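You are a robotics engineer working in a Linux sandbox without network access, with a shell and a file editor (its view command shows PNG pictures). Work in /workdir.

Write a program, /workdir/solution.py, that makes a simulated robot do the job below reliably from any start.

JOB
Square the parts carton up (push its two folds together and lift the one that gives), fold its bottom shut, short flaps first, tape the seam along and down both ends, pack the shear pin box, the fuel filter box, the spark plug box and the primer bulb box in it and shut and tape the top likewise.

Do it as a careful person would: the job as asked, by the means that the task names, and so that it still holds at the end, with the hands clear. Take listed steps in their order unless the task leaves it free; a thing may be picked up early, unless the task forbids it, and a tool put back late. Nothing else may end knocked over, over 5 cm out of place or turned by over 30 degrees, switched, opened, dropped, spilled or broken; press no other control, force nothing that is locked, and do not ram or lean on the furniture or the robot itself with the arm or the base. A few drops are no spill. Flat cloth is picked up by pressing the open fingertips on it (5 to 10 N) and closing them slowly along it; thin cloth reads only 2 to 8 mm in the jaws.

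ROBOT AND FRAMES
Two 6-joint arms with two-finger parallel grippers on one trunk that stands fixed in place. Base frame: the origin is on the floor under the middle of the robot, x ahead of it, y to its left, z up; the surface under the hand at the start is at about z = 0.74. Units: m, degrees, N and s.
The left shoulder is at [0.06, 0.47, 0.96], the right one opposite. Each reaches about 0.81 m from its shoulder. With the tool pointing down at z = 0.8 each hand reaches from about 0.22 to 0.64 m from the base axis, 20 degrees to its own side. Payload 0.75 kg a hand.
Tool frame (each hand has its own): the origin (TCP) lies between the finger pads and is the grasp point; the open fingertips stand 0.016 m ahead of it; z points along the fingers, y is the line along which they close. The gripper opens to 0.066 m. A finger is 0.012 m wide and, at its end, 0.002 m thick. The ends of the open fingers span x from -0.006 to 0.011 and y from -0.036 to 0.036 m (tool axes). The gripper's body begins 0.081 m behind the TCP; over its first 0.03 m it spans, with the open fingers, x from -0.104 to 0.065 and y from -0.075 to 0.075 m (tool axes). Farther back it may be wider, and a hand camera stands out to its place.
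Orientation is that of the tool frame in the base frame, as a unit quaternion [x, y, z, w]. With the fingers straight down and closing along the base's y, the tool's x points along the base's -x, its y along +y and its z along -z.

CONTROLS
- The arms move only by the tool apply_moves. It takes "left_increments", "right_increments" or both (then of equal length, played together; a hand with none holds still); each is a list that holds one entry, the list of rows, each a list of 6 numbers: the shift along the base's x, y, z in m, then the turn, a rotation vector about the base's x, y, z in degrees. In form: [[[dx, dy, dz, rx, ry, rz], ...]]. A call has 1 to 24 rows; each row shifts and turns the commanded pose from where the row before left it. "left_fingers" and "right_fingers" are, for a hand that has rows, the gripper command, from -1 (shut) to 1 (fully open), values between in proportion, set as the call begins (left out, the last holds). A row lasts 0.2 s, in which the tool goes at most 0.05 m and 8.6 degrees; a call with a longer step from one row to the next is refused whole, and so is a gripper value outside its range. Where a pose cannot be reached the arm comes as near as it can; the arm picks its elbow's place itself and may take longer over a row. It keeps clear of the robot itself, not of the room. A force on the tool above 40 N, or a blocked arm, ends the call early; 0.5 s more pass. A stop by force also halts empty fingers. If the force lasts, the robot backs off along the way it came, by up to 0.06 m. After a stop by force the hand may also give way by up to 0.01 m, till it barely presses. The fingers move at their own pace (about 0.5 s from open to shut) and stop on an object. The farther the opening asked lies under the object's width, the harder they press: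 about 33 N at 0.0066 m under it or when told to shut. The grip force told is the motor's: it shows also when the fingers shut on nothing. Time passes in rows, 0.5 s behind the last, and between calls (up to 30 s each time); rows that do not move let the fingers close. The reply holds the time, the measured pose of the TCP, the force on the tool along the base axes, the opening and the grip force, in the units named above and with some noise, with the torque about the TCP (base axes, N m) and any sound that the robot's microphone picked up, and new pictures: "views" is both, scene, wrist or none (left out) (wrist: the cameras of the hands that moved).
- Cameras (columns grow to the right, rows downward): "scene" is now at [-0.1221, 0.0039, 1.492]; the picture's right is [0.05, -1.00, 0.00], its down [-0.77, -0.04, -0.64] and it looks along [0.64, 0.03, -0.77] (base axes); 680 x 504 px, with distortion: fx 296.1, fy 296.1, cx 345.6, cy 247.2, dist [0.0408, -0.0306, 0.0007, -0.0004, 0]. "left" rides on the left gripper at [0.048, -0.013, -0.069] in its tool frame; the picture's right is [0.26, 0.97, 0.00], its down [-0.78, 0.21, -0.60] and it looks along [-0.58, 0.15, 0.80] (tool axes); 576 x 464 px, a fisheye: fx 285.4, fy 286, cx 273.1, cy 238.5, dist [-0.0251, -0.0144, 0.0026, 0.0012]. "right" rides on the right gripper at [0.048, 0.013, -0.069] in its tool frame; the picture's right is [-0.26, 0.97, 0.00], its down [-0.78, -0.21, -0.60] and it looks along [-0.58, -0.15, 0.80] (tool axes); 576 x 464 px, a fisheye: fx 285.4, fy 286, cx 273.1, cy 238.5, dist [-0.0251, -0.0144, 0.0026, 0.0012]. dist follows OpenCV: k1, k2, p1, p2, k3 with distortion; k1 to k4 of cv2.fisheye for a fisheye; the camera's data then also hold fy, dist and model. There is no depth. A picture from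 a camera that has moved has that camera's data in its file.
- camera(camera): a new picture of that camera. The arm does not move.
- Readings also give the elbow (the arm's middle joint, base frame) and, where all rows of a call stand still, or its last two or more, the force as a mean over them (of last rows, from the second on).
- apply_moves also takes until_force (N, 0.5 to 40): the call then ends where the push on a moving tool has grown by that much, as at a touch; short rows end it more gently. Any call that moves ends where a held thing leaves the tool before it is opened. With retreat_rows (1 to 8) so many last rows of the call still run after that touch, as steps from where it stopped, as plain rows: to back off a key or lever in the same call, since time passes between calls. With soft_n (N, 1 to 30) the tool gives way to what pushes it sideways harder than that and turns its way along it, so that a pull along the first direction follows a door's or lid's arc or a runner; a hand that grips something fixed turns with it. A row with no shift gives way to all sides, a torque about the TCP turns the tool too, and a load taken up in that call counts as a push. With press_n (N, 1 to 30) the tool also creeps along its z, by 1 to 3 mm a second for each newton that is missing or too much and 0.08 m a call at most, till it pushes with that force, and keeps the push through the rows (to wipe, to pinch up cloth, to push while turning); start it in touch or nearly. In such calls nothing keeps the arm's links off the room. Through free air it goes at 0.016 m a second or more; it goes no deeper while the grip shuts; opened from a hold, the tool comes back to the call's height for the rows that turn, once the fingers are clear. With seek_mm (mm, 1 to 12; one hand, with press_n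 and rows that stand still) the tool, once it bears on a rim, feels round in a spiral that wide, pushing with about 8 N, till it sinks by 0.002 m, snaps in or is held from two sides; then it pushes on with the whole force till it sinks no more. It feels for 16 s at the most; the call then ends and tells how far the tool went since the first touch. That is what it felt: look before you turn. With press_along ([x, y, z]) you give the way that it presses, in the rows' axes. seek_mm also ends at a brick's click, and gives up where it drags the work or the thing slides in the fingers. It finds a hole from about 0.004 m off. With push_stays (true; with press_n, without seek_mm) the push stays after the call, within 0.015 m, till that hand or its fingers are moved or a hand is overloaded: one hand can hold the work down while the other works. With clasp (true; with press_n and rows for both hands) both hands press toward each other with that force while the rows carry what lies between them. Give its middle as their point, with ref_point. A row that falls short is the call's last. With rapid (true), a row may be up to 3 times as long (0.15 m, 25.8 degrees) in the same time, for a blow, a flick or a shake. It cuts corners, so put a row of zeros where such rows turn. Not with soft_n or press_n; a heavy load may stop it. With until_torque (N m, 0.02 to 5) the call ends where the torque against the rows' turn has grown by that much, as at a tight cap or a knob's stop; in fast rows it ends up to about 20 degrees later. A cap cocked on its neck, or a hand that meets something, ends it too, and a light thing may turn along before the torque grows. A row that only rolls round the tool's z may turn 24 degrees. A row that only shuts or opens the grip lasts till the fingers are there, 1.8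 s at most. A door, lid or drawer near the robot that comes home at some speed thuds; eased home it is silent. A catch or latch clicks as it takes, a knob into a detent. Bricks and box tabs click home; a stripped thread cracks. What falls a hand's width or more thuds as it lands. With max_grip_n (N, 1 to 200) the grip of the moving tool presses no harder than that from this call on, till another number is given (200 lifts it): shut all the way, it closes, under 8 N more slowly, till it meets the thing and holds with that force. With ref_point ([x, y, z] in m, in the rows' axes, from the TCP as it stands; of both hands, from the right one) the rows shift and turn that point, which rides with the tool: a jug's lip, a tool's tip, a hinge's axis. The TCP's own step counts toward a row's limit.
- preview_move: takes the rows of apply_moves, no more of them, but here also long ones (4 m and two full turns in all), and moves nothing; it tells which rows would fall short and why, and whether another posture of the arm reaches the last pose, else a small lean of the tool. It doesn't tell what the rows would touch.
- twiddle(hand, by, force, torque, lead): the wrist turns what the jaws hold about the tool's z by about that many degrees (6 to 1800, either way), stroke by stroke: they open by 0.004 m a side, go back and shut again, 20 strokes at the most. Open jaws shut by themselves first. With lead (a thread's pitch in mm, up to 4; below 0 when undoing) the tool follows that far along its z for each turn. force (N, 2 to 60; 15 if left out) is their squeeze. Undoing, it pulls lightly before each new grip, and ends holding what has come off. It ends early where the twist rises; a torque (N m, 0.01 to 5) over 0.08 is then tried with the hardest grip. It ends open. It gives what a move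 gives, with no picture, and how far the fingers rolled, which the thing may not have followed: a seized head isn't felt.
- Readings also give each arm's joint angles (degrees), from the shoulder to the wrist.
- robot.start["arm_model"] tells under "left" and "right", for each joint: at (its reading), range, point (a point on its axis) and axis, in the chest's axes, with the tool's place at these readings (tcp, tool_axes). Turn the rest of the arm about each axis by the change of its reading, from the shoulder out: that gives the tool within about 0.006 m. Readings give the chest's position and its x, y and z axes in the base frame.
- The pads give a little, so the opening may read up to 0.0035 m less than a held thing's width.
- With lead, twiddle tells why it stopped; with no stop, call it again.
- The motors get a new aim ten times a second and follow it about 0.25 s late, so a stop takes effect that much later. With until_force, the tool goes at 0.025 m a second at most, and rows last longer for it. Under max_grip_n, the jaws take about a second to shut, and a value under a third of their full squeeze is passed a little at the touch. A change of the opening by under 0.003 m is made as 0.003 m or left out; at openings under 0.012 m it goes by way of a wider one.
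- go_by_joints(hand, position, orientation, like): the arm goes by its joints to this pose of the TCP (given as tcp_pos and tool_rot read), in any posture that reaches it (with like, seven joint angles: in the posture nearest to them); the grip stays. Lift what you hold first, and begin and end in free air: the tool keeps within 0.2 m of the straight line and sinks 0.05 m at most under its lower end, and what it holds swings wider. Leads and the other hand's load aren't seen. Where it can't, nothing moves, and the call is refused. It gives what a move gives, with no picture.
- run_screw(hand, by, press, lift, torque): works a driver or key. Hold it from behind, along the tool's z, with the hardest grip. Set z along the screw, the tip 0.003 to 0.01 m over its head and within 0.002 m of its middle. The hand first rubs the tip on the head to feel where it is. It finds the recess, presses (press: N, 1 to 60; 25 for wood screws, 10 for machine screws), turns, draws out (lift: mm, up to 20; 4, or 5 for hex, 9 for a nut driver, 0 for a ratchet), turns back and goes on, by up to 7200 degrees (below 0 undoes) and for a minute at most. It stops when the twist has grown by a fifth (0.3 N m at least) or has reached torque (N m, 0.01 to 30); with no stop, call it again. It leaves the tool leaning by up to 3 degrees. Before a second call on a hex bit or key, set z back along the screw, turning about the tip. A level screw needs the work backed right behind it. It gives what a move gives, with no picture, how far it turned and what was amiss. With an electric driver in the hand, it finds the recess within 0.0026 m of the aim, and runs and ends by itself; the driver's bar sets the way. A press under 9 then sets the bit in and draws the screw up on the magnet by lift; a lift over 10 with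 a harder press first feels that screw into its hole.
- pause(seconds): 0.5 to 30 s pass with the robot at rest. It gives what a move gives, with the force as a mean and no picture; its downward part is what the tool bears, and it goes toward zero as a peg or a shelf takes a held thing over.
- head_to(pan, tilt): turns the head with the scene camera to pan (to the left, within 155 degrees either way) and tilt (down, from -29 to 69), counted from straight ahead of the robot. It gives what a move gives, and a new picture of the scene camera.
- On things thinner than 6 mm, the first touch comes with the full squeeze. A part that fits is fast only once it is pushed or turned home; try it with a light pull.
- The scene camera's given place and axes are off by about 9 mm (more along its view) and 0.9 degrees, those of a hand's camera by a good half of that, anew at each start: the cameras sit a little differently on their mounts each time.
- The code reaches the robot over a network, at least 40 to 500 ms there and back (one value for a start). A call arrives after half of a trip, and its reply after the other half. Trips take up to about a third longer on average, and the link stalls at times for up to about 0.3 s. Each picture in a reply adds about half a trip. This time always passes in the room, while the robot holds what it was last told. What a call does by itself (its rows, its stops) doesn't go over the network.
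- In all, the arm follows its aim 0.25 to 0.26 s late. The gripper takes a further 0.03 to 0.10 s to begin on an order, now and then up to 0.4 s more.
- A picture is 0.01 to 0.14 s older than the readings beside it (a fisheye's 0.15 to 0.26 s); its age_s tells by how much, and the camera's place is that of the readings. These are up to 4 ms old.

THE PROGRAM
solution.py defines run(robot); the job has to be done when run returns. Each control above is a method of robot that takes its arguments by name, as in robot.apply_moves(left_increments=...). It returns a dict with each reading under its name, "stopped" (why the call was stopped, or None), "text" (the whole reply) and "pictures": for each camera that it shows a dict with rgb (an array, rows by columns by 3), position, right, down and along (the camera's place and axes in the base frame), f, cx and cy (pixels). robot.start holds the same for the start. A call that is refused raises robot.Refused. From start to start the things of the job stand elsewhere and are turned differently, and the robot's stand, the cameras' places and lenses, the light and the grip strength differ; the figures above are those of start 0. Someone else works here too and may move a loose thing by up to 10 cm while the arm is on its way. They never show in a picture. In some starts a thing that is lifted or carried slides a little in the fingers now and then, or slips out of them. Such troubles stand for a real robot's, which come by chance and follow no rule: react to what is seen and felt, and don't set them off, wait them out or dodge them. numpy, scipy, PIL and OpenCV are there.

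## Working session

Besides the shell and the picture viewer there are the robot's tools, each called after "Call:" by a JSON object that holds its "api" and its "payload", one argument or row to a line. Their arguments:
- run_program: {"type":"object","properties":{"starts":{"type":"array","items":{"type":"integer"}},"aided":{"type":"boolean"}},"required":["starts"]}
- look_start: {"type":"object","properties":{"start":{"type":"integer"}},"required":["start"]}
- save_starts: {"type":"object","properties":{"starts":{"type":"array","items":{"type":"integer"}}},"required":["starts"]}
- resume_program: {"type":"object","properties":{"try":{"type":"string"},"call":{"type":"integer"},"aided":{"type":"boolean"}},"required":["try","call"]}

Start 0 reads:
t: 0.0
left_tcp_pos: [0.327, 0.1376, 1.0327]
left_tool_rot: [0.0, 1.0, 0.006, -0.004]
left_force: [-0.3, 0.0, 0.1]
left_wrist_torque: [0.0, -0.05, 0.02]
left_gripper_width: 0.066
left_gripper_force: 0.0
left_joint angles: [51.3, 13.8, 0.0, 77.1, 0.0, 89.9, 51.2]
left_elbow: [0.1409, 0.369, 1.237]
right_tcp_pos: [0.3358, -0.1121, 0.9963]
right_tool_rot: [-0.001, 1.0, -0.004, -0.002]
right_force: [0.7, -0.6, 0.0]
right_wrist_torque: [-0.01, 0.03, -0.04]
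right_gripper_width: 0.066
right_gripper_force: 0.0
right_joint angles: [52.4, 19.3, 0.0, 75.9, 0.0, 85.4, 52.3]
right_elbow: [0.1551, -0.3469, 1.223]
chest position: [-0.0001, -0.0001, 0.9599]
chest axes: [[1.0, 0.0, 0.0], [0.0, 1.0, 0.0], [0.0, 0.0, 1.0]]
head pan, tilt: [2.7, 50.2]
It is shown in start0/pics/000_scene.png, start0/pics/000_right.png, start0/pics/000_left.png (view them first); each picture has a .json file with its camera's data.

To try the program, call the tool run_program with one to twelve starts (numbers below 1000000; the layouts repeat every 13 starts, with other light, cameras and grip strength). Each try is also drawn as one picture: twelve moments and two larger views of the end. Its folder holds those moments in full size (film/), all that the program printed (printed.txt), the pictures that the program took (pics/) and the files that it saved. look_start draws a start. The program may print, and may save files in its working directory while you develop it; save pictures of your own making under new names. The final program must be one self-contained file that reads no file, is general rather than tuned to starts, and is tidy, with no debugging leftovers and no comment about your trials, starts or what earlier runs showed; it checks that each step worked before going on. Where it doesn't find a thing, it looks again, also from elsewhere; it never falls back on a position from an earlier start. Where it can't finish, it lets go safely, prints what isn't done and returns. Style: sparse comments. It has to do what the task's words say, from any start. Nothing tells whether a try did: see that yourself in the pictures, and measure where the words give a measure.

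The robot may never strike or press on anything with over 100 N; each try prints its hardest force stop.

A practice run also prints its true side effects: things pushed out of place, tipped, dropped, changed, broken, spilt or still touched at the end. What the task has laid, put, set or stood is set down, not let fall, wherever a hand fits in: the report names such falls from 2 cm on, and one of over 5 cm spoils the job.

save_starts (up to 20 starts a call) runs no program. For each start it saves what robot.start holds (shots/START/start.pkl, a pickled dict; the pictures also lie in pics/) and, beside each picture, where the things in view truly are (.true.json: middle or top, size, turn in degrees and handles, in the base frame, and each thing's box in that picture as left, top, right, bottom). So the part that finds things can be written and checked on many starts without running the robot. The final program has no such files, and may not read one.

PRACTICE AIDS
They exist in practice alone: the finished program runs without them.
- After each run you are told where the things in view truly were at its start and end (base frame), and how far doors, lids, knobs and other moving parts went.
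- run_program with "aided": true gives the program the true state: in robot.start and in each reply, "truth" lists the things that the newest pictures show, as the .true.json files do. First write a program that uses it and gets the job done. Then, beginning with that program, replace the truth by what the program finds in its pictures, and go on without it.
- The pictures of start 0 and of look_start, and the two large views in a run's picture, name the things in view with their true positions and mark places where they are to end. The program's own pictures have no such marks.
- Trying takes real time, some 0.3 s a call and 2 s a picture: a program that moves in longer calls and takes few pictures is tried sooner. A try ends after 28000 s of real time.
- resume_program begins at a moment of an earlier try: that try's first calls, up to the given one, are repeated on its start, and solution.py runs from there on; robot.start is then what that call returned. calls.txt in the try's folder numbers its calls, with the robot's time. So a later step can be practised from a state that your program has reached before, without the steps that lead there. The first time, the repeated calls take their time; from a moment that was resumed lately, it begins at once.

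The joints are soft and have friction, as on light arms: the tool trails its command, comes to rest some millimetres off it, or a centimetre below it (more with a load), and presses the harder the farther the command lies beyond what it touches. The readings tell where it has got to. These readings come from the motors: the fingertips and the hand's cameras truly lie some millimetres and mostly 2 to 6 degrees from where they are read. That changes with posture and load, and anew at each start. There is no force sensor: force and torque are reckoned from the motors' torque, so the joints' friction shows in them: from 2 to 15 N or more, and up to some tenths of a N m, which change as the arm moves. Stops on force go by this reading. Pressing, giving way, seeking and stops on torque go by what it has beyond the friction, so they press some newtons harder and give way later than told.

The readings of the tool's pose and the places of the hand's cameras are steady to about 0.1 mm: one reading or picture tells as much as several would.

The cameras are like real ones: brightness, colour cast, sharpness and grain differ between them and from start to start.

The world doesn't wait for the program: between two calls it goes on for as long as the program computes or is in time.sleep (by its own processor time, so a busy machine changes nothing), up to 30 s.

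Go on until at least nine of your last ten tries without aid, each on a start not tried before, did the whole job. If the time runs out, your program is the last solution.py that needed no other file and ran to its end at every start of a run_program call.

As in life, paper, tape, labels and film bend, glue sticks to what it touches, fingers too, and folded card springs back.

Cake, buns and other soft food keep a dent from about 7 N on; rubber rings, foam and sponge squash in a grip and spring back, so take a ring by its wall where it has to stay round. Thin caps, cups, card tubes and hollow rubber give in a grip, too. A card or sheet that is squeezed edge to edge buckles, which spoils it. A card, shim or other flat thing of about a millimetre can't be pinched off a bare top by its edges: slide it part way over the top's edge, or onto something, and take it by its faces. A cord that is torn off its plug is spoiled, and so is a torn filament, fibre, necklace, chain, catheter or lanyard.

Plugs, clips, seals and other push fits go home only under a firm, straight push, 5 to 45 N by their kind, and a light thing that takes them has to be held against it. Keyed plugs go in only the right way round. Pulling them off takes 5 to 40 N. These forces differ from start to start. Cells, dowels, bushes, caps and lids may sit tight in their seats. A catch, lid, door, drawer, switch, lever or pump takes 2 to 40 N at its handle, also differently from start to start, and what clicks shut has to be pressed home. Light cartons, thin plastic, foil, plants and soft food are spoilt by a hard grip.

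```bash
cd /workdir; ls -laR . | head -50; nproc; free -g; python3 -V; cat start0/pics/*.json
```

```text
.:
total 16
drwxr-xr-x  4 agent agent 4096 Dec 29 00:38 .
drwxr-xr-x 22 root  root  4096 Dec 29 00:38 ..
drwxr-xr-x  2 agent agent 4096 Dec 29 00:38 pics
drwxr-xr-x  3 agent agent 4096 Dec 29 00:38 start0

./pics:
total 8
drwxr-xr-x 2 agent agent 4096 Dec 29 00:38 .
drwxr-xr-x 4 agent agent 4096 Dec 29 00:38 ..

./start0:
total 12
drwxr-xr-x 3 agent agent 4096 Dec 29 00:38 .
drwxr-xr-x 4 agent agent 4096 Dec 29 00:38 ..
drwxr-xr-x 2 agent agent 4096 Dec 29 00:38 pics

./start0/pics:
total 1372
drwxr-xr-x 2 agent agent   4096 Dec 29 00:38 .
drwxr-xr-x 3 agent agent   4096 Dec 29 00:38 ..
-rw-r--r-- 1 agent agent    275 Jan  1  1970 000_left.json
-rw-r--r-- 1 agent agent 440940 Jan  1  1970 000_left.png
-rw-r--r-- 1 agent agent    274 Jan  1  1970 000_right.json
-rw-r--r-- 1 agent agent 404116 Jan  1  1970 000_right.png
-rw-r--r-- 1 agent agent    276 Jan  1  1970 000_scene.json
-rw-r--r-- 1 agent agent 533620 Jan  1  1970 000_scene.png
2
               total        used        free      shared  buff/cache   available
Mem:               3           0           3           0           0           3
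Swap:              0           0           0
Python 3.13.15
{"position": [0.2795, 0.1227, 1.1018], "right": [-0.2555, 0.9668, 0.0127], "down": [0.7805, 0.1985, 0.5929], "along": [0.5707, 0.1614, -0.8052], "f": 285.4, "cx": 273.1, "cy": 238.5, "fy": 286.0, "dist": [-0.0251, -0.0144, 0.0026, 0.0012], "model": "fisheye", "age_s": 0.222}{"position": [0.29, -0.0983, 1.0675], "right": [0.2559, 0.9667, -0.011], "down": [0.779, -0.1994, 0.5944], "along": [0.5724, -0.1607, -0.8041], "f": 285.4, "cx": 273.1, "cy": 238.5, "fy": 286.0, "dist": [-0.0251, -0.0144, 0.0026, 0.0012], "model": "fisheye", "age_s": 0.258}{"position": [-0.1221, 0.0039, 1.492], "right": [0.0463, -0.9989, 0.0], "down": [-0.7672, -0.0355, -0.6404], "along": [0.6398, 0.0296, -0.768], "f": 296.1, "cx": 345.6, "cy": 247.2, "fy": 296.1, "dist": [0.0408, -0.0306, 0.0007, -0.0004, 0], "model": "radial", "age_s": 0.038}
```

View /workdir/start0/pics/000_scene.png

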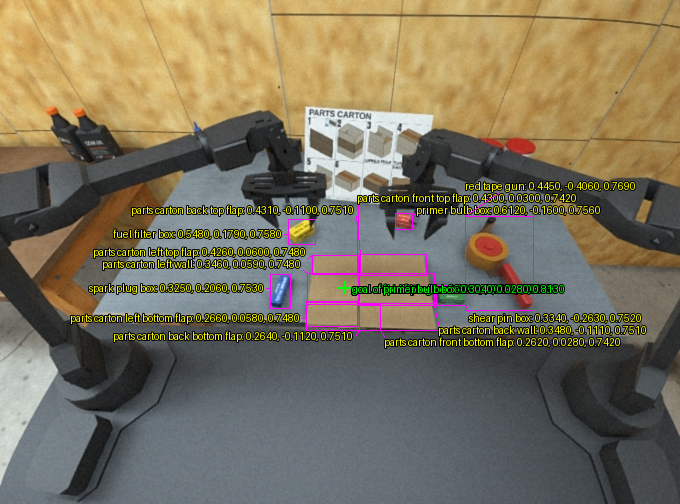

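View /workdir/start0/pics/000_left.png

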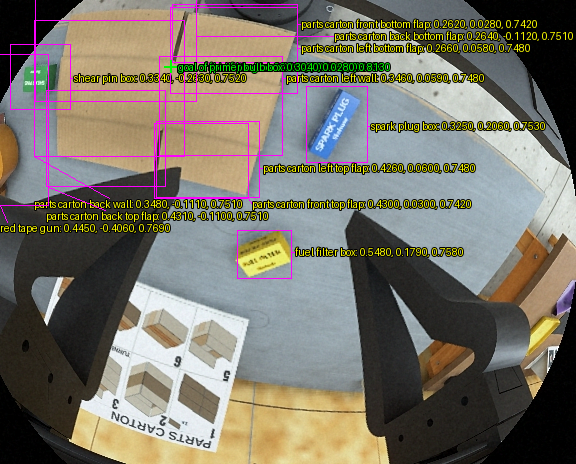

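View /workdir/start0/pics/000_right.png

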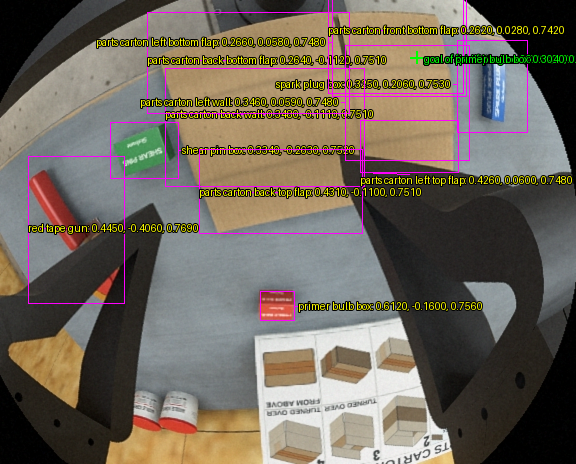

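Call:
{"api": "save_starts", "payload": {
  "starts": [0,1,2,3,4,5,6,7,8,9,10,11,12]
}}

```text
shots/0: start.pkl, pics/000_scene.true.json, pics/000_right.true.json, pics/000_left.true.json
shots/1: start.pkl, pics/000_scene.true.json, pics/000_right.true.json, pics/000_left.true.json
shots/2: start.pkl, pics/000_scene.true.json, pics/000_right.true.json, pics/000_left.true.json
shots/3: start.pkl, pics/000_scene.true.json, pics/000_right.true.json, pics/000_left.true.json
shots/4: start.pkl, pics/000_scene.true.json, pics/000_right.true.json, pics/000_left.true.json
shots/5: start.pkl, pics/000_scene.true.json, pics/000_right.true.json, pics/000_left.true.json
shots/6: start.pkl, pics/000_scene.true.json, pics/000_right.true.json, pics/000_left.true.json
shots/7: start.pkl, pics/000_scene.true.json, pics/000_right.true.json, pics/000_left.true.json
shots/8: start.pkl, pics/000_scene.true.json, pics/000_right.true.json, pics/000_left.true.json
shots/9: start.pkl, pics/000_scene.true.json, pics/000_right.true.json, pics/000_left.true.json
shots/10: start.pkl, pics/000_scene.true.json, pics/000_right.true.json, pics/000_left.true.json
shots/11: start.pkl, pics/000_scene.true.json, pics/000_right.true.json, pics/000_left.true.json
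shots/12: start.pkl, pics/000_scene.true.json, pics/000_right.true.json, pics/000_left.true.json
```

Call:
{"api": "look_start", "payload": {
  "start": 1
}}

```text
t: 0.0
left_tcp_pos: [0.3284, 0.1335, 1.0541]
left_tool_rot: [0.0, 1.0, 0.004, -0.004]
left_force: [-0.2, -1.1, 0.2]
left_wrist_torque: [0.01, 0.0, -0.03]
left_gripper_width: 0.0661
left_gripper_force: 0.1
left_joint angles: [51.4, 14.6, 0.0, 71.9, 0.0, 94.2, 51.3]
left_elbow: [0.1431, 0.366, 1.2349]
right_tcp_pos: [0.3266, -0.1368, 1.0195]
right_tool_rot: [0.0, 1.0, -0.004, -0.003]
right_force: [0.3, 0.1, 0.2]
right_wrist_torque: [0.02, -0.02, -0.01]
right_gripper_width: 0.0661
right_gripper_force: 0.1
right_joint angles: [51.4, 13.8, 0.0, 79.7, -0.1, 87.1, 51.3]
right_elbow: [0.141, -0.3689, 1.237]
chest position: [-0.0001, -0.0002, 0.96]
chest axes: [[1.0, 0.0, 0.0], [0.0, 1.0, 0.0], [0.0, 0.0, 1.0]]
head pan, tilt: [14.0, 54.5]
pictures: runs/002_start1/pics/000_scene.png, runs/002_start1/pics/000_right.png, runs/002_start1/pics/000_left.png
```

```bash
cd /workdir; cat shots/0/pics/000_scene.true.json | python3 -m json.tool --compact; echo; python3 -c "
import pickle
d=pickle.load(open('shots/0/start.pkl','rb'))
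for k,v in d.items():
    if k=='pictures':
        for c,p in v.items(): print(c,{a:(b if a!='rgb' else b.shape) for a,b in p.items()})
    else: print(repr(k),v)
"; pip list 2>/dev/null
```

```text
{"time_s":0.0,"things":[{"name":"shear pin box","centre":[0.334,-0.263,0.752],"size":[0.066,0.044,0.024],"yaw":-90.0,"tilt":0,"foot_top_z":[0.74,0.764],"box":[436,285,465,305]},{"name":"parts carton inside","top":[0.304,0.028,0.813],"size":[0.188,0.128],"yaw":-89.0},{"name":"fuel filter box","centre":[0.548,0.179,0.758],"size":[0.075,0.04,0.036],"yaw":134.0,"tilt":0,"foot_top_z":[0.74,0.776],"box":[288,219,315,244]},{"name":"spark plug box","centre":[0.325,0.206,0.753],"size":[0.09,0.026,0.026],"yaw":172.0,"tilt":0,"foot_top_z":[0.74,0.766],"box":[270,274,290,308]},{"name":"primer bulb box","centre":[0.612,-0.16,0.756],"size":[0.052,0.036,0.032],"yaw":-104.0,"tilt":0,"foot_top_z":[0.74,0.772],"box":[395,213,412,229]},{"name":"parts carton back wall","centre":[0.348,-0.111,0.751],"moves":"turns","axis":[-1.0,-0.01,0.0],"pivot":[0.349,-0.211,0.749],"now":178.0,"shut_open":[90.0,0.0],"box":[358,273,434,305]},{"name":"parts carton back bottom flap","centre":[0.264,-0.112,0.751],"handles":[[0.237,-0.145,0.751]],"moves":"turns","axis":[0.01,-1.0,0.0],"pivot":[0.299,-0.112,0.751],"now":0.0,"shut_open":[90.0,0.0],"box":[359,303,437,330]},{"name":"parts carton back top flap","centre":[0.431,-0.11,0.751],"handles":[[0.459,-0.11,0.751]],"moves":"turns","axis":[-0.01,1.0,0.0],"pivot":[0.396,-0.111,0.751],"now":0.0,"shut_open":[90.0,0.0],"box":[360,254,426,275]},{"name":"parts carton left wall","centre":[0.346,0.059,0.748],"moves":"turns","axis":[-1.0,-0.01,0.0],"pivot":[0.347,-0.011,0.749],"now":2.0,"shut_open":[90.0,0.0],"box":[307,273,359,302]},{"name":"parts carton left bottom flap","centre":[0.266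,0.058,0.748],"handles":[[0.239,0.035,0.749]],"moves":"turns","axis":[0.01,-1.0,0.03],"pivot":[0.302,0.058,0.748],"now":0.0,"shut_open":[90.0,0.0],"box":[306,301,357,326]},{"name":"parts carton front bottom flap","centre":[0.262,0.028,0.742],"handles":[[0.235,0.06,0.742]],"moves":"turns","axis":[-0.01,1.0,0.0],"pivot":[0.298,0.028,0.742],"now":0.0,"shut_open":[90.0,0.0],"box":[306,304,380,330]},{"name":"parts carton front top flap","centre":[0.43,0.03,0.742],"handles":[[0.457,0.03,0.742]],"moves":"turns","axis":[0.01,-1.0,0.0],"pivot":[0.394,0.029,0.742],"now":0.0,"shut_open":[90.0,0.0],"box":[357,256,360,274]},{"name":"parts carton left top flap","centre":[0.426,0.06,0.748],"handles":[[0.453,0.06,0.748]],"moves":"turns","axis":[-0.01,1.0,-0.03],"pivot":[0.39,0.059,0.748],"now":0.0,"shut_open":[90.0,0.0],"box":[312,255,358,274]},{"name":"red tape gun","centre":[0.445,-0.406,0.769],"size":[0.307,0.125,0.058],"yaw":10.0,"tilt":0,"foot_top_z":[0.74,0.798],"handles":[[0.356,-0.44,0.769]],"box":[465,216,533,310]}]}

'stopped' None
'text' t: 0.0
left_tcp_pos: [0.327, 0.1376, 1.0327]
left_tool_rot: [0.0, 1.0, 0.006, -0.004]
left_force: [-0.3, 0.0, 0.1]
left_wrist_torque: [0.0, -0.05, 0.02]
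left_gripper_width: 0.066
left_gripper_force: 0.0
left_joint angles: [51.3, 13.8, 0.0, 77.1, 0.0, 89.9, 51.2]
left_elbow: [0.1409, 0.369, 1.237]
right_tcp_pos: [0.3358, -0.1121, 0.9963]
right_tool_rot: [-0.001, 1.0, -0.004, -0.002]
right_force: [0.7, -0.6, 0.0]
right_wrist_torque: [-0.01, 0.03, -0.04]
right_gripper_width: 0.066
right_gripper_force: 0.0
right_joint angles: [52.4, 19.3, 0.0, 75.9, 0.0, 85.4, 52.3]
right_elbow: [0.1551, -0.3469, 1.223]
chest position: [-0.0001, -0.0001, 0.9599]
chest axes: [[1.0, 0.0, 0.0], [0.0, 1.0, 0.0], [0.0, 0.0, 1.0]]
head pan, tilt: [2.7, 50.2]
't' 0.0
'left_tcp_pos' [0.327, 0.1376, 1.0327]
'left_tool_rot' [0.0, 1.0, 0.006, -0.004]
'left_force' [-0.3, 0.0, 0.1]
'left_wrist_torque' [0.0, -0.05, 0.02]
'left_gripper_width' 0.066
'left_gripper_force' 0.0
'left_joint angles' [51.3, 13.8, 0.0, 77.1, 0.0, 89.9, 51.2]
'left_elbow' [0.1409, 0.369, 1.237]
'right_tcp_pos' [0.3358, -0.1121, 0.9963]
'right_tool_rot' [-0.001, 1.0, -0.004, -0.002]
'right_force' [0.7, -0.6, 0.0]
'right_wrist_torque' [-0.01, 0.03, -0.04]
'right_gripper_width' 0.066
'right_gripper_force' 0.0
'right_joint angles' [52.4, 19.3, 0.0, 75.9, 0.0, 85.4, 52.3]
'right_elbow' [0.1551, -0.3469, 1.223]
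'chest position' [-0.0001, -0.0001, 0.9599]
'chest axes' [[1.0, 0.0, 0.0], [0.0, 1.0, 0.0], [0.0, 0.0, 1.0]]
'head pan, tilt' [2.7, 50.2]
scene {'position': array([-0.1221,  0.0039,  1.492 ]), 'right': array([ 0.0463, -0.9989,  0.    ]), 'down': array([-0.7672, -0.0355, -0.6404]), 'along': array([ 0.6398,  0.0296, -0.768 ]), 'f': 296.1, 'cx': 345.6, 'cy': 247.2, 'fy': 296.1, 'dist': array([ 0.0408, -0.0306,  0.0007, -0.0004,  0.    ]), 'model': 'radial', 'age_s': 0.038, 'rgb': (504, 680, 3)}
right {'position': array([ 0.29  , -0.0983,  1.0675]), 'right': array([ 0.2559,  0.9667, -0.011 ]), 'down': array([ 0.779 , -0.1994,  0.5944]), 'along': array([ 0.5724, -0.1607, -0.8041]), 'f': 285.4, 'cx': 273.1, 'cy': 238.5, 'fy': 286.0, 'dist': array([-0.0251, -0.0144,  0.0026,  0.0012]), 'model': 'fisheye', 'age_s': 0.258, 'rgb': (464, 576, 3)}
left {'position': array([0.2795, 0.1227, 1.1018]), 'right': array([-0.2555,  0.9668,  0.0127]), 'down': array([0.7805, 0.1985, 0.5929]), 'along': array([ 0.5707,  0.1614, -0.8052]), 'f': 285.4, 'cx': 273.1, 'cy': 238.5, 'fy': 286.0, 'dist': array([-0.0251, -0.0144,  0.0026,  0.0012]), 'model': 'fisheye', 'age_s': 0.222, 'rgb': (464, 576, 3)}
'arm_model' {'left': {'at': [51.25, 13.76, 0.0, 77.14, -0.02, 89.92, 51.22], 'range': [[-175.0, 175.0], [-104.0, 70.0], [0.0, 0.0], [2.0, 178.0], [-175.0, 175.0], [-105.0, 126.0], [-175.0, 175.0]], 'point': [[0.06, 0.47, -0.048], [0.06, 0.47, 0.0], [0.06, 0.47, 0.0], [0.1408, 0.3693, 0.2772], [0.266, 0.2133, 0.2741], [0.3286, 0.1353, 0.2725], [0.3277, 0.1365, 0.1678]], 'axis': [[0.0, 0.0, -1.0], [0.7799, 0.6259, 0.0], [0.0, 0.0, 0.0], [0.7799, 0.6259, 0.0], [-0.6258, 0.7798, 0.0157], [0.7799, 0.6259, 0.0004], [0.0087, -0.0114, 0.9999]], 'slides': [False, False, False, False, False, False, False], 'tcp':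 [0.3269, 0.1376, 0.0728], 'tool_axes': [[-1.0, -0.0002, 0.0079], [-0.0001, 0.9999, 0.0114], [-0.0079, 0.0114, -0.9999]]}, 'right': {'at': [52.41, 19.32, 0.0, 75.92, -0.03, 85.43, 52.31], 'range': [[-175.0, 175.0], [-104.0, 70.0], [0.0, 0.0], [2.0, 178.0], [-175.0, 175.0], [-105.0, 126.0], [-175.0, 175.0]], 'point': [[0.06, -0.47, -0.0481], [0.06, -0.47, 0.0], [0.06, -0.47, 0.0], [0.1548, -0.3468, 0.2634], [0.2763, -0.189, 0.2452], [0.3371, -0.1101, 0.236], [0.3364, -0.1111, 0.1313]], 'axis': [[0.0, 0.0, 1.0], [-0.7924, 0.61, 0.0], [0.0, 0.0, 0.0], [-0.7924, 0.61, 0.0], [0.6075, 0.7891, -0.0912], [-0.7924, 0.61, -0.0006], [-0.0066, -0.0096, -0.9999]], 'slides': [False, False, False, False, False, False, False], 'tcp': [0.3358, -0.112, 0.0363], 'tool_axes': [[-1.0, -0.001, 0.0059], [-0.0011, 1.0, -0.0096], [-0.0059, -0.0096, -0.9999]]}}
```

View /workdir/runs/002_start1/pics/000_scene.png

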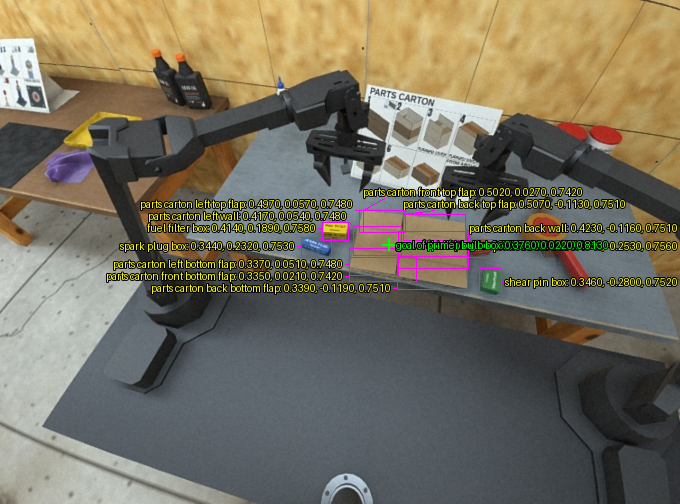

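```bash
cd /workdir; python3 -c "
import json
for s in range(13):
    d=json.load(open(f'shots/{s}/pics/000_scene.true.json'))
    print('---',s)
    for t in d['things']:
        if 'size' in t: print('  ',t['name'],t.get('centre',t.get('top')),t['size'],t['yaw'],t.get('handles',''))
        elif 'wall' in t['name']: print('  ',t['name'],t['centre'],t['pivot'],t['axis'],t['now'])
"
mkdir -p tmp; python3 -c "
from PIL import Image
ims=[Image.open(f'shots/{s}/pics/000_scene.png').crop((190,70,600,350)) for s in range(12)]
W=Image.new('RGB',(410*4,280*3))
for i,m in enumerate(ims): W.paste(m,(410*(i%4),280*(i//4)))
W.save('tmp/all.png')
Image.open('shots/0/pics/000_scene.png').crop((240,90,560,340)).resize((1280,1000),Image.LANCZOS).save('tmp/a.png')
"
```

```text
--- 0
   shear pin box [0.334, -0.263, 0.752] [0.066, 0.044, 0.024] -90.0 
   parts carton inside [0.304, 0.028, 0.813] [0.188, 0.128] -89.0 
   fuel filter box [0.548, 0.179, 0.758] [0.075, 0.04, 0.036] 134.0 
   spark plug box [0.325, 0.206, 0.753] [0.09, 0.026, 0.026] 172.0 
   primer bulb box [0.612, -0.16, 0.756] [0.052, 0.036, 0.032] -104.0 
   parts carton back wall [0.348, -0.111, 0.751] [0.349, -0.211, 0.749] [-1.0, -0.01, 0.0] 178.0
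   parts carton left wall [0.346, 0.059, 0.748] [0.347, -0.011, 0.749] [-1.0, -0.01, 0.0] 2.0
   red tape gun [0.445, -0.406, 0.769] [0.307, 0.125, 0.058] 10.0 [[0.356, -0.44, 0.769]]
--- 1
   shear pin box [0.346, -0.28, 0.752] [0.066, 0.044, 0.024] 173.0 
   parts carton inside [0.376, 0.022, 0.813] [0.188, 0.128] -88.0 
   fuel filter box [0.414, 0.189, 0.758] [0.075, 0.04, 0.036] -82.0 
   spark plug box [0.344, 0.232, 0.753] [0.09, 0.026, 0.026] -99.0 
   primer bulb box [0.454, -0.253, 0.756] [0.052, 0.036, 0.032] -66.0 
   parts carton back wall [0.423, -0.116, 0.751] [0.427, -0.216, 0.749] [-1.0, -0.04, 0.0] 178.0
   parts carton left wall [0.417, 0.054, 0.748] [0.42, -0.016, 0.749] [-1.0, -0.04, 0.0] 2.0
--- 2
   shear pin box [0.355, -0.462, 0.752] [0.066, 0.044, 0.024] -180.0 
   parts carton inside [0.462, -0.174, 0.813] [0.188, 0.128] -104.0 
   fuel filter box [0.492, 0.124, 0.758] [0.075, 0.04, 0.036] -10.0 
   spark plug box [0.495, -0.006, 0.753] [0.09, 0.026, 0.026] -27.0 
   primer bulb box [0.494, -0.49, 0.756] [0.052, 0.036, 0.032] 180.0 
   parts carton back wall [0.468, -0.32, 0.751] [0.444, -0.417, 0.749] [-0.97, 0.25, 0.0] 178.0
   parts carton left wall [0.51, -0.156, 0.748] [0.493, -0.223, 0.749] [-0.97, 0.25, 0.0] 2.0
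   red tape gun [0.527, -0.642, 0.769] [0.307, 0.125, 0.058] 14.0 [[0.44, -0.681, 0.769]]
   leaflet [0.735, -0.143, 0.873] [0.42, 0.193, 0.265] -100.0 
--- 3
   shear pin box [0.591, -0.161, 0.752] [0.066, 0.044, 0.024] -71.0 
   parts carton inside [0.491, 0.099, 0.813] [0.188, 0.128] 75.0 
   fuel filter box [0.273, 0.28, 0.758] [0.075, 0.04, 0.036] -36.0 
   spark plug box [0.247, 0.132, 0.753] [0.09, 0.026, 0.026] -24.0 
   primer bulb box [0.655, 0.09, 0.756] [0.052, 0.036, 0.032] 6.0 
   parts carton back wall [0.486, 0.245, 0.751] [0.512, 0.342, 0.749] [0.97, -0.26, 0.0] 178.0
   parts carton left wall [0.442, 0.081, 0.748] [0.46, 0.149, 0.749] [0.97, -0.26, 0.0] 2.0
   leaflet [0.7, 0.438, 0.873] [0.42, 0.193, 0.265] -31.0 
--- 4
   parts carton [0.424, -0.035, 0.742] [0.2, 0.096, 0.004] -84.0 
   shear pin box [0.304, -0.326, 0.752] [0.066, 0.044, 0.024] 38.0 
   parts carton inside [0.382, -0.04, 0.813] [0.188, 0.128] -84.0 
   fuel filter box [0.335, 0.139, 0.758] [0.075, 0.04, 0.036] -149.0 
   spark plug box [0.44, 0.191, 0.753] [0.09, 0.026, 0.026] 56.0 
   primer bulb box [0.513, -0.316, 0.756] [0.052, 0.036, 0.032] -176.0 
   parts carton back wall [0.438, -0.174, 0.751] [0.449, -0.274, 0.749] [-0.99, -0.11, 0.0] 178.0
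   parts carton left wall [0.42, -0.005, 0.748] [0.428, -0.075, 0.749] [-0.99, -0.11, 0.0] 2.0
   red tape gun [0.537, -0.469, 0.769] [0.307, 0.125, 0.058] 11.0 [[0.449, -0.505, 0.769]]
   leaflet [0.753, 0.004, 0.873] [0.42, 0.193, 0.265] -106.0 
--- 5
   parts carton [0.328, -0.05, 0.742] [0.2, 0.096, 0.004] -83.0 
   shear pin box [0.329, -0.326, 0.752] [0.066, 0.044, 0.024] 30.0 
   parts carton inside [0.286, -0.055, 0.813] [0.188, 0.128] -83.0 
   fuel filter box [0.552, 0.014, 0.758] [0.075, 0.04, 0.036] 143.0 
   spark plug box [0.337, 0.166, 0.753] [0.09, 0.026, 0.026] -57.0 
   primer bulb box [0.56, -0.271, 0.756] [0.052, 0.036, 0.032] 113.0 
   parts carton left wall [0.324, -0.02, 0.748] [0.333, -0.09, 0.749] [-0.99, -0.12, 0.0] 2.0
   parts carton right wall [0.348, -0.219, 0.744] [0.34, -0.15, 0.743] [-0.99, -0.12, 0.0] 2.0
   red tape gun [0.456, -0.523, 0.769] [0.307, 0.125, 0.058] 17.0 [[0.372, -0.567, 0.769]]
   parts carton back wall [0.345, -0.189, 0.751] [0.357, -0.288, 0.749] [-0.99, -0.12, 0.0] 178.0
--- 6
   parts carton [0.427, 0.18, 0.742] [0.2, 0.096, 0.004] -54.0 
   shear pin box [0.59, -0.153, 0.752] [0.066, 0.044, 0.024] 38.0 
   parts carton inside [0.393, 0.155, 0.813] [0.188, 0.128] -54.0 
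   fuel filter box [0.319, 0.352, 0.758] [0.075, 0.04, 0.036] 62.0 
   spark plug box [0.252, 0.276, 0.753] [0.09, 0.026, 0.026] -26.0 
   primer bulb box [0.637, -0.066, 0.756] [0.052, 0.036, 0.032] 137.0 
   leaflet [0.611, 0.35, 0.873] [0.42, 0.193, 0.265] -58.0 
   parts carton left wall [0.409, 0.204, 0.748] [0.45, 0.148, 0.749] [-0.81, -0.58, 0.0] 2.0
   parts carton back wall [0.508, 0.066, 0.751] [0.567, -0.015, 0.749] [-0.81, -0.58, 0.0] 178.0
--- 7
   shear pin box [0.32, -0.238, 0.752] [0.066, 0.044, 0.024] -73.0 
   parts carton inside [0.382, 0.046, 0.813] [0.188, 0.128] -94.0 
   fuel filter box [0.513, 0.203, 0.758] [0.075, 0.04, 0.036] -161.0 
   spark plug box [0.297, 0.22, 0.753] [0.09, 0.026, 0.026] 156.0 
   primer bulb box [0.553, -0.209, 0.756] [0.052, 0.036, 0.032] -28.0 
   parts carton left wall [0.425, 0.074, 0.748] [0.421, 0.004, 0.749] [-1.0, 0.06, 0.0] 2.0
   parts carton back wall [0.415, -0.096, 0.751] [0.409, -0.196, 0.749] [-1.0, 0.06, 0.0] 178.0
   leaflet [0.766, 0.135, 0.873] [0.42, 0.193, 0.265] -105.0 
--- 8
   shear pin box [0.278, -0.225, 0.752] [0.066, 0.044, 0.024] 59.0 
   parts carton inside [0.377, 0.071, 0.813] [0.188, 0.128] -98.0 
   fuel filter box [0.526, 0.239, 0.758] [0.075, 0.04, 0.036] 111.0 
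   spark plug box [0.383, 0.275, 0.753] [0.09, 0.026, 0.026] 143.0 
   primer bulb box [0.419, -0.246, 0.756] [0.052, 0.036, 0.032] 133.0 
   parts carton left wall [0.423, 0.095, 0.748] [0.412, 0.026, 0.749] [-0.99, 0.15, 0.0] 2.0
   parts carton back wall [0.398, -0.073, 0.751] [0.383, -0.172, 0.749] [-0.99, 0.15, 0.0] 178.0
--- 9
   shear pin box [0.427, -0.303, 0.752] [0.066, 0.044, 0.024] 16.0 
   parts carton inside [0.311, 0.027, 0.813] [0.188, 0.128] -90.0 
   fuel filter box [0.4, 0.253, 0.758] [0.075, 0.04, 0.036] 55.0 
   spark plug box [0.258, 0.228, 0.753] [0.09, 0.026, 0.026] -7.0 
   primer bulb box [0.287, -0.301, 0.756] [0.052, 0.036, 0.032] 102.0 
   parts carton back wall [0.352, -0.113, 0.751] [0.352, -0.213, 0.749] [-1.0, 0.0, 0.0] 178.0
   parts carton left wall [0.353, 0.057, 0.748] [0.352, -0.013, 0.749] [-1.0, 0.0, 0.0] 2.0
   leaflet [0.644, 0.036, 0.873] [0.42, 0.193, 0.265] -103.0 
   red tape gun [0.494, -0.417, 0.769] [0.307, 0.125, 0.058] 2.0 [[0.401, -0.437, 0.769]]
--- 10
   parts carton [0.417, 0.004, 0.742] [0.2, 0.096, 0.004] -75.0 
   shear pin box [0.28, -0.276, 0.752] [0.066, 0.044, 0.024] 86.0 
   parts carton inside [0.376, -0.007, 0.813] [0.188, 0.128] -75.0 
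   fuel filter box [0.325, 0.296, 0.758] [0.075, 0.04, 0.036] -4.0 
   spark plug box [0.41, 0.152, 0.753] [0.09, 0.026, 0.026] -177.0 
   primer bulb box [0.489, -0.284, 0.756] [0.052, 0.036, 0.032] 35.0 
   parts carton left wall [0.409, 0.033, 0.748] [0.427, -0.035, 0.749] [-0.97, -0.26, 0.0] 2.0
   parts carton back wall [0.453, -0.132, 0.751] [0.479, -0.228, 0.749] [-0.97, -0.26, 0.0] 178.0
   red tape gun [0.395, -0.469, 0.769] [0.307, 0.125, 0.058] 27.0 [[0.319, -0.526, 0.769]]
--- 11
   shear pin box [0.3, -0.234, 0.752] [0.066, 0.044, 0.024] -122.0 
   parts carton inside [0.461, -0.032, 0.813] [0.188, 0.128] -87.0 
   fuel filter box [0.391, 0.224, 0.758] [0.075, 0.04, 0.036] -115.0 
   spark plug box [0.545, 0.184, 0.753] [0.09, 0.026, 0.026] 29.0 
   primer bulb box [0.316, -0.124, 0.756] [0.052, 0.036, 0.032] 54.0 
   parts carton back wall [0.51, -0.169, 0.751] [0.516, -0.269, 0.749] [-1.0, -0.05, 0.0] 178.0
   red tape gun [0.425, -0.384, 0.769] [0.307, 0.125, 0.058] 7.0 [[0.334, -0.413, 0.769]]
   parts carton left wall [0.501, 0.0, 0.748] [0.505, -0.07, 0.749] [-1.0, -0.05, 0.0] 2.0
--- 12
   shear pin box [0.366, -0.258, 0.752] [0.066, 0.044, 0.024] -96.0 
   parts carton inside [0.408, 0.02, 0.813] [0.188, 0.128] -90.0 
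   fuel filter box [0.47, 0.241, 0.758] [0.075, 0.04, 0.036] 123.0 
   spark plug box [0.36, 0.215, 0.753] [0.09, 0.026, 0.026] -86.0 
   primer bulb box [0.498, -0.282, 0.756] [0.052, 0.036, 0.032] -108.0 
   parts carton back wall [0.45, -0.12, 0.751] [0.45, -0.22, 0.749] [-1.0, 0.0, 0.0] 178.0
   parts carton left wall [0.45, 0.05, 0.748] [0.45, -0.02, 0.749] [-1.0, 0.0, 0.0] 2.0
   red tape gun [0.494, -0.441, 0.769] [0.307, 0.125, 0.058] 10.0 [[0.405, -0.474, 0.769]]
```

View /workdir/tmp/all.png

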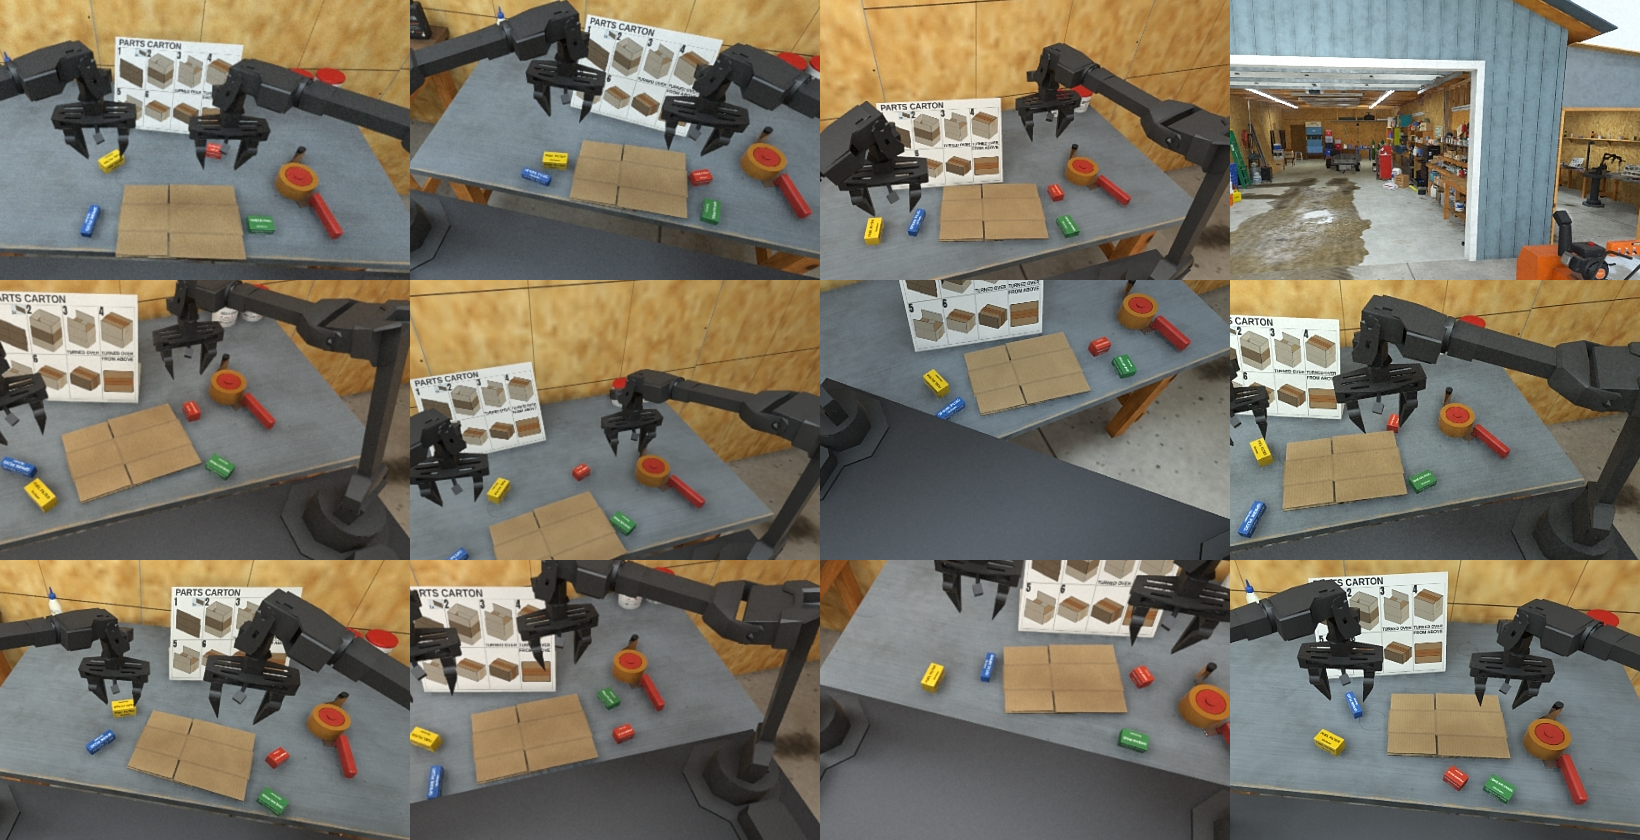

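View /workdir/tmp/a.png

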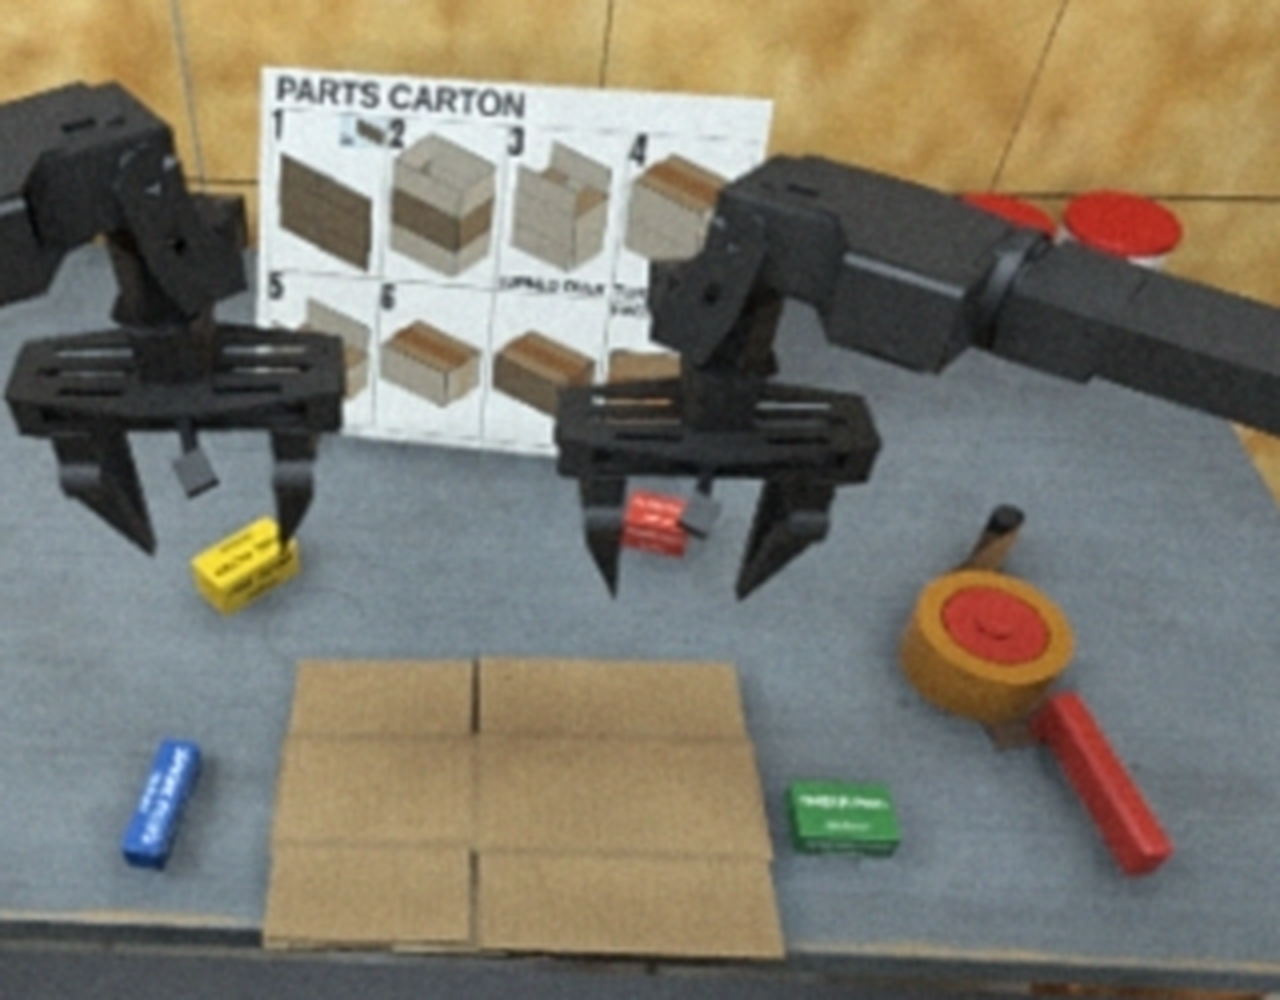

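```bash
cd /workdir; python3 -c "
import pickle,numpy as np
np.set_printoptions(precision=3,suppress=True)
for s in range(13):
    d=pickle.load(open(f'shots/{s}/start.pkl','rb'))
    p=d['pictures']['scene']
    print(s,p['position'],p['along'],p['f'],p['cx'],p['cy'],p['rgb'].shape,d['head pan, tilt'],d['left_tcp_pos'],d['right_tcp_pos'],d['chest position'], d['pictures']['left']['f'])
"
python3 -c "
from PIL import Image
W=Image.new('RGB',(680*2,504*2))
for i,s in enumerate([3,6,2,10]): W.paste(Image.open(f'shots/{s}/pics/000_scene.png'),(680*(i%2),504*(i//2)))
W.save('tmp/all.png')
"; ls shots/3/pics; python3 -c "import scipy, cv2, numpy; print(scipy.__version__, cv2.__version__, numpy.__version__)"; python3 -c "import mujoco"; python3 -c "import matplotlib"; which gcc g++
```

```text
0 [-0.122  0.004  1.492] [ 0.64   0.03  -0.768] 296.1 345.6 247.2 (504, 680, 3) [2.7, 50.2] [0.327, 0.1376, 1.0327] [0.3358, -0.1121, 0.9963] [-0.0001, -0.0001, 0.9599] 285.4
1 [-0.129  0.019  1.485] [ 0.563  0.14  -0.815] 297.3 345.6 247.2 (504, 680, 3) [14.0, 54.5] [0.3284, 0.1335, 1.0541] [0.3266, -0.1368, 1.0195] [-0.0001, -0.0002, 0.96] 285.4
2 [-0.119 -0.024  1.501] [ 0.691 -0.19  -0.698] 295.7 345.6 247.2 (504, 680, 3) [-15.3, 44.2] [0.2885, 0.0304, 1.0684] [0.4411, -0.366, 1.0654] [-0.0, 0.0002, 0.9601] 285.4
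000_left.json
000_left.png
000_left.true.json
000_right.json
000_right.png
000_right.true.json
000_scene.json
000_scene.png
000_scene.true.json
1.16.1 4.12.0 2.3.5Traceback (most recent call last):
  File "<string>", line 7, in <module>
    print(s,p['position'],p['along'],p['f'],p['cx'],p['cy'],p['rgb'].shape,d['head pan, tilt'],d['left_tcp_pos'],d['right_tcp_pos'],d['chest position'], d['pictures']['left']['f'])
                                                                           ~^^^^^^^^^^^^^^^^^^
KeyError: 'head pan, tilt'
Traceback (most recent call last):
  File "<string>", line 1, in <module>
    import matplotlib
ModuleNotFoundError: No module named 'matplotlib'
which: no gcc in (/usr/local/sbin:/usr/local/bin:/usr/sbin:/usr/bin:/sbin:/bin)
which: no g++ in (/usr/local/sbin:/usr/local/bin:/usr/sbin:/usr/bin:/sbin:/bin)
```

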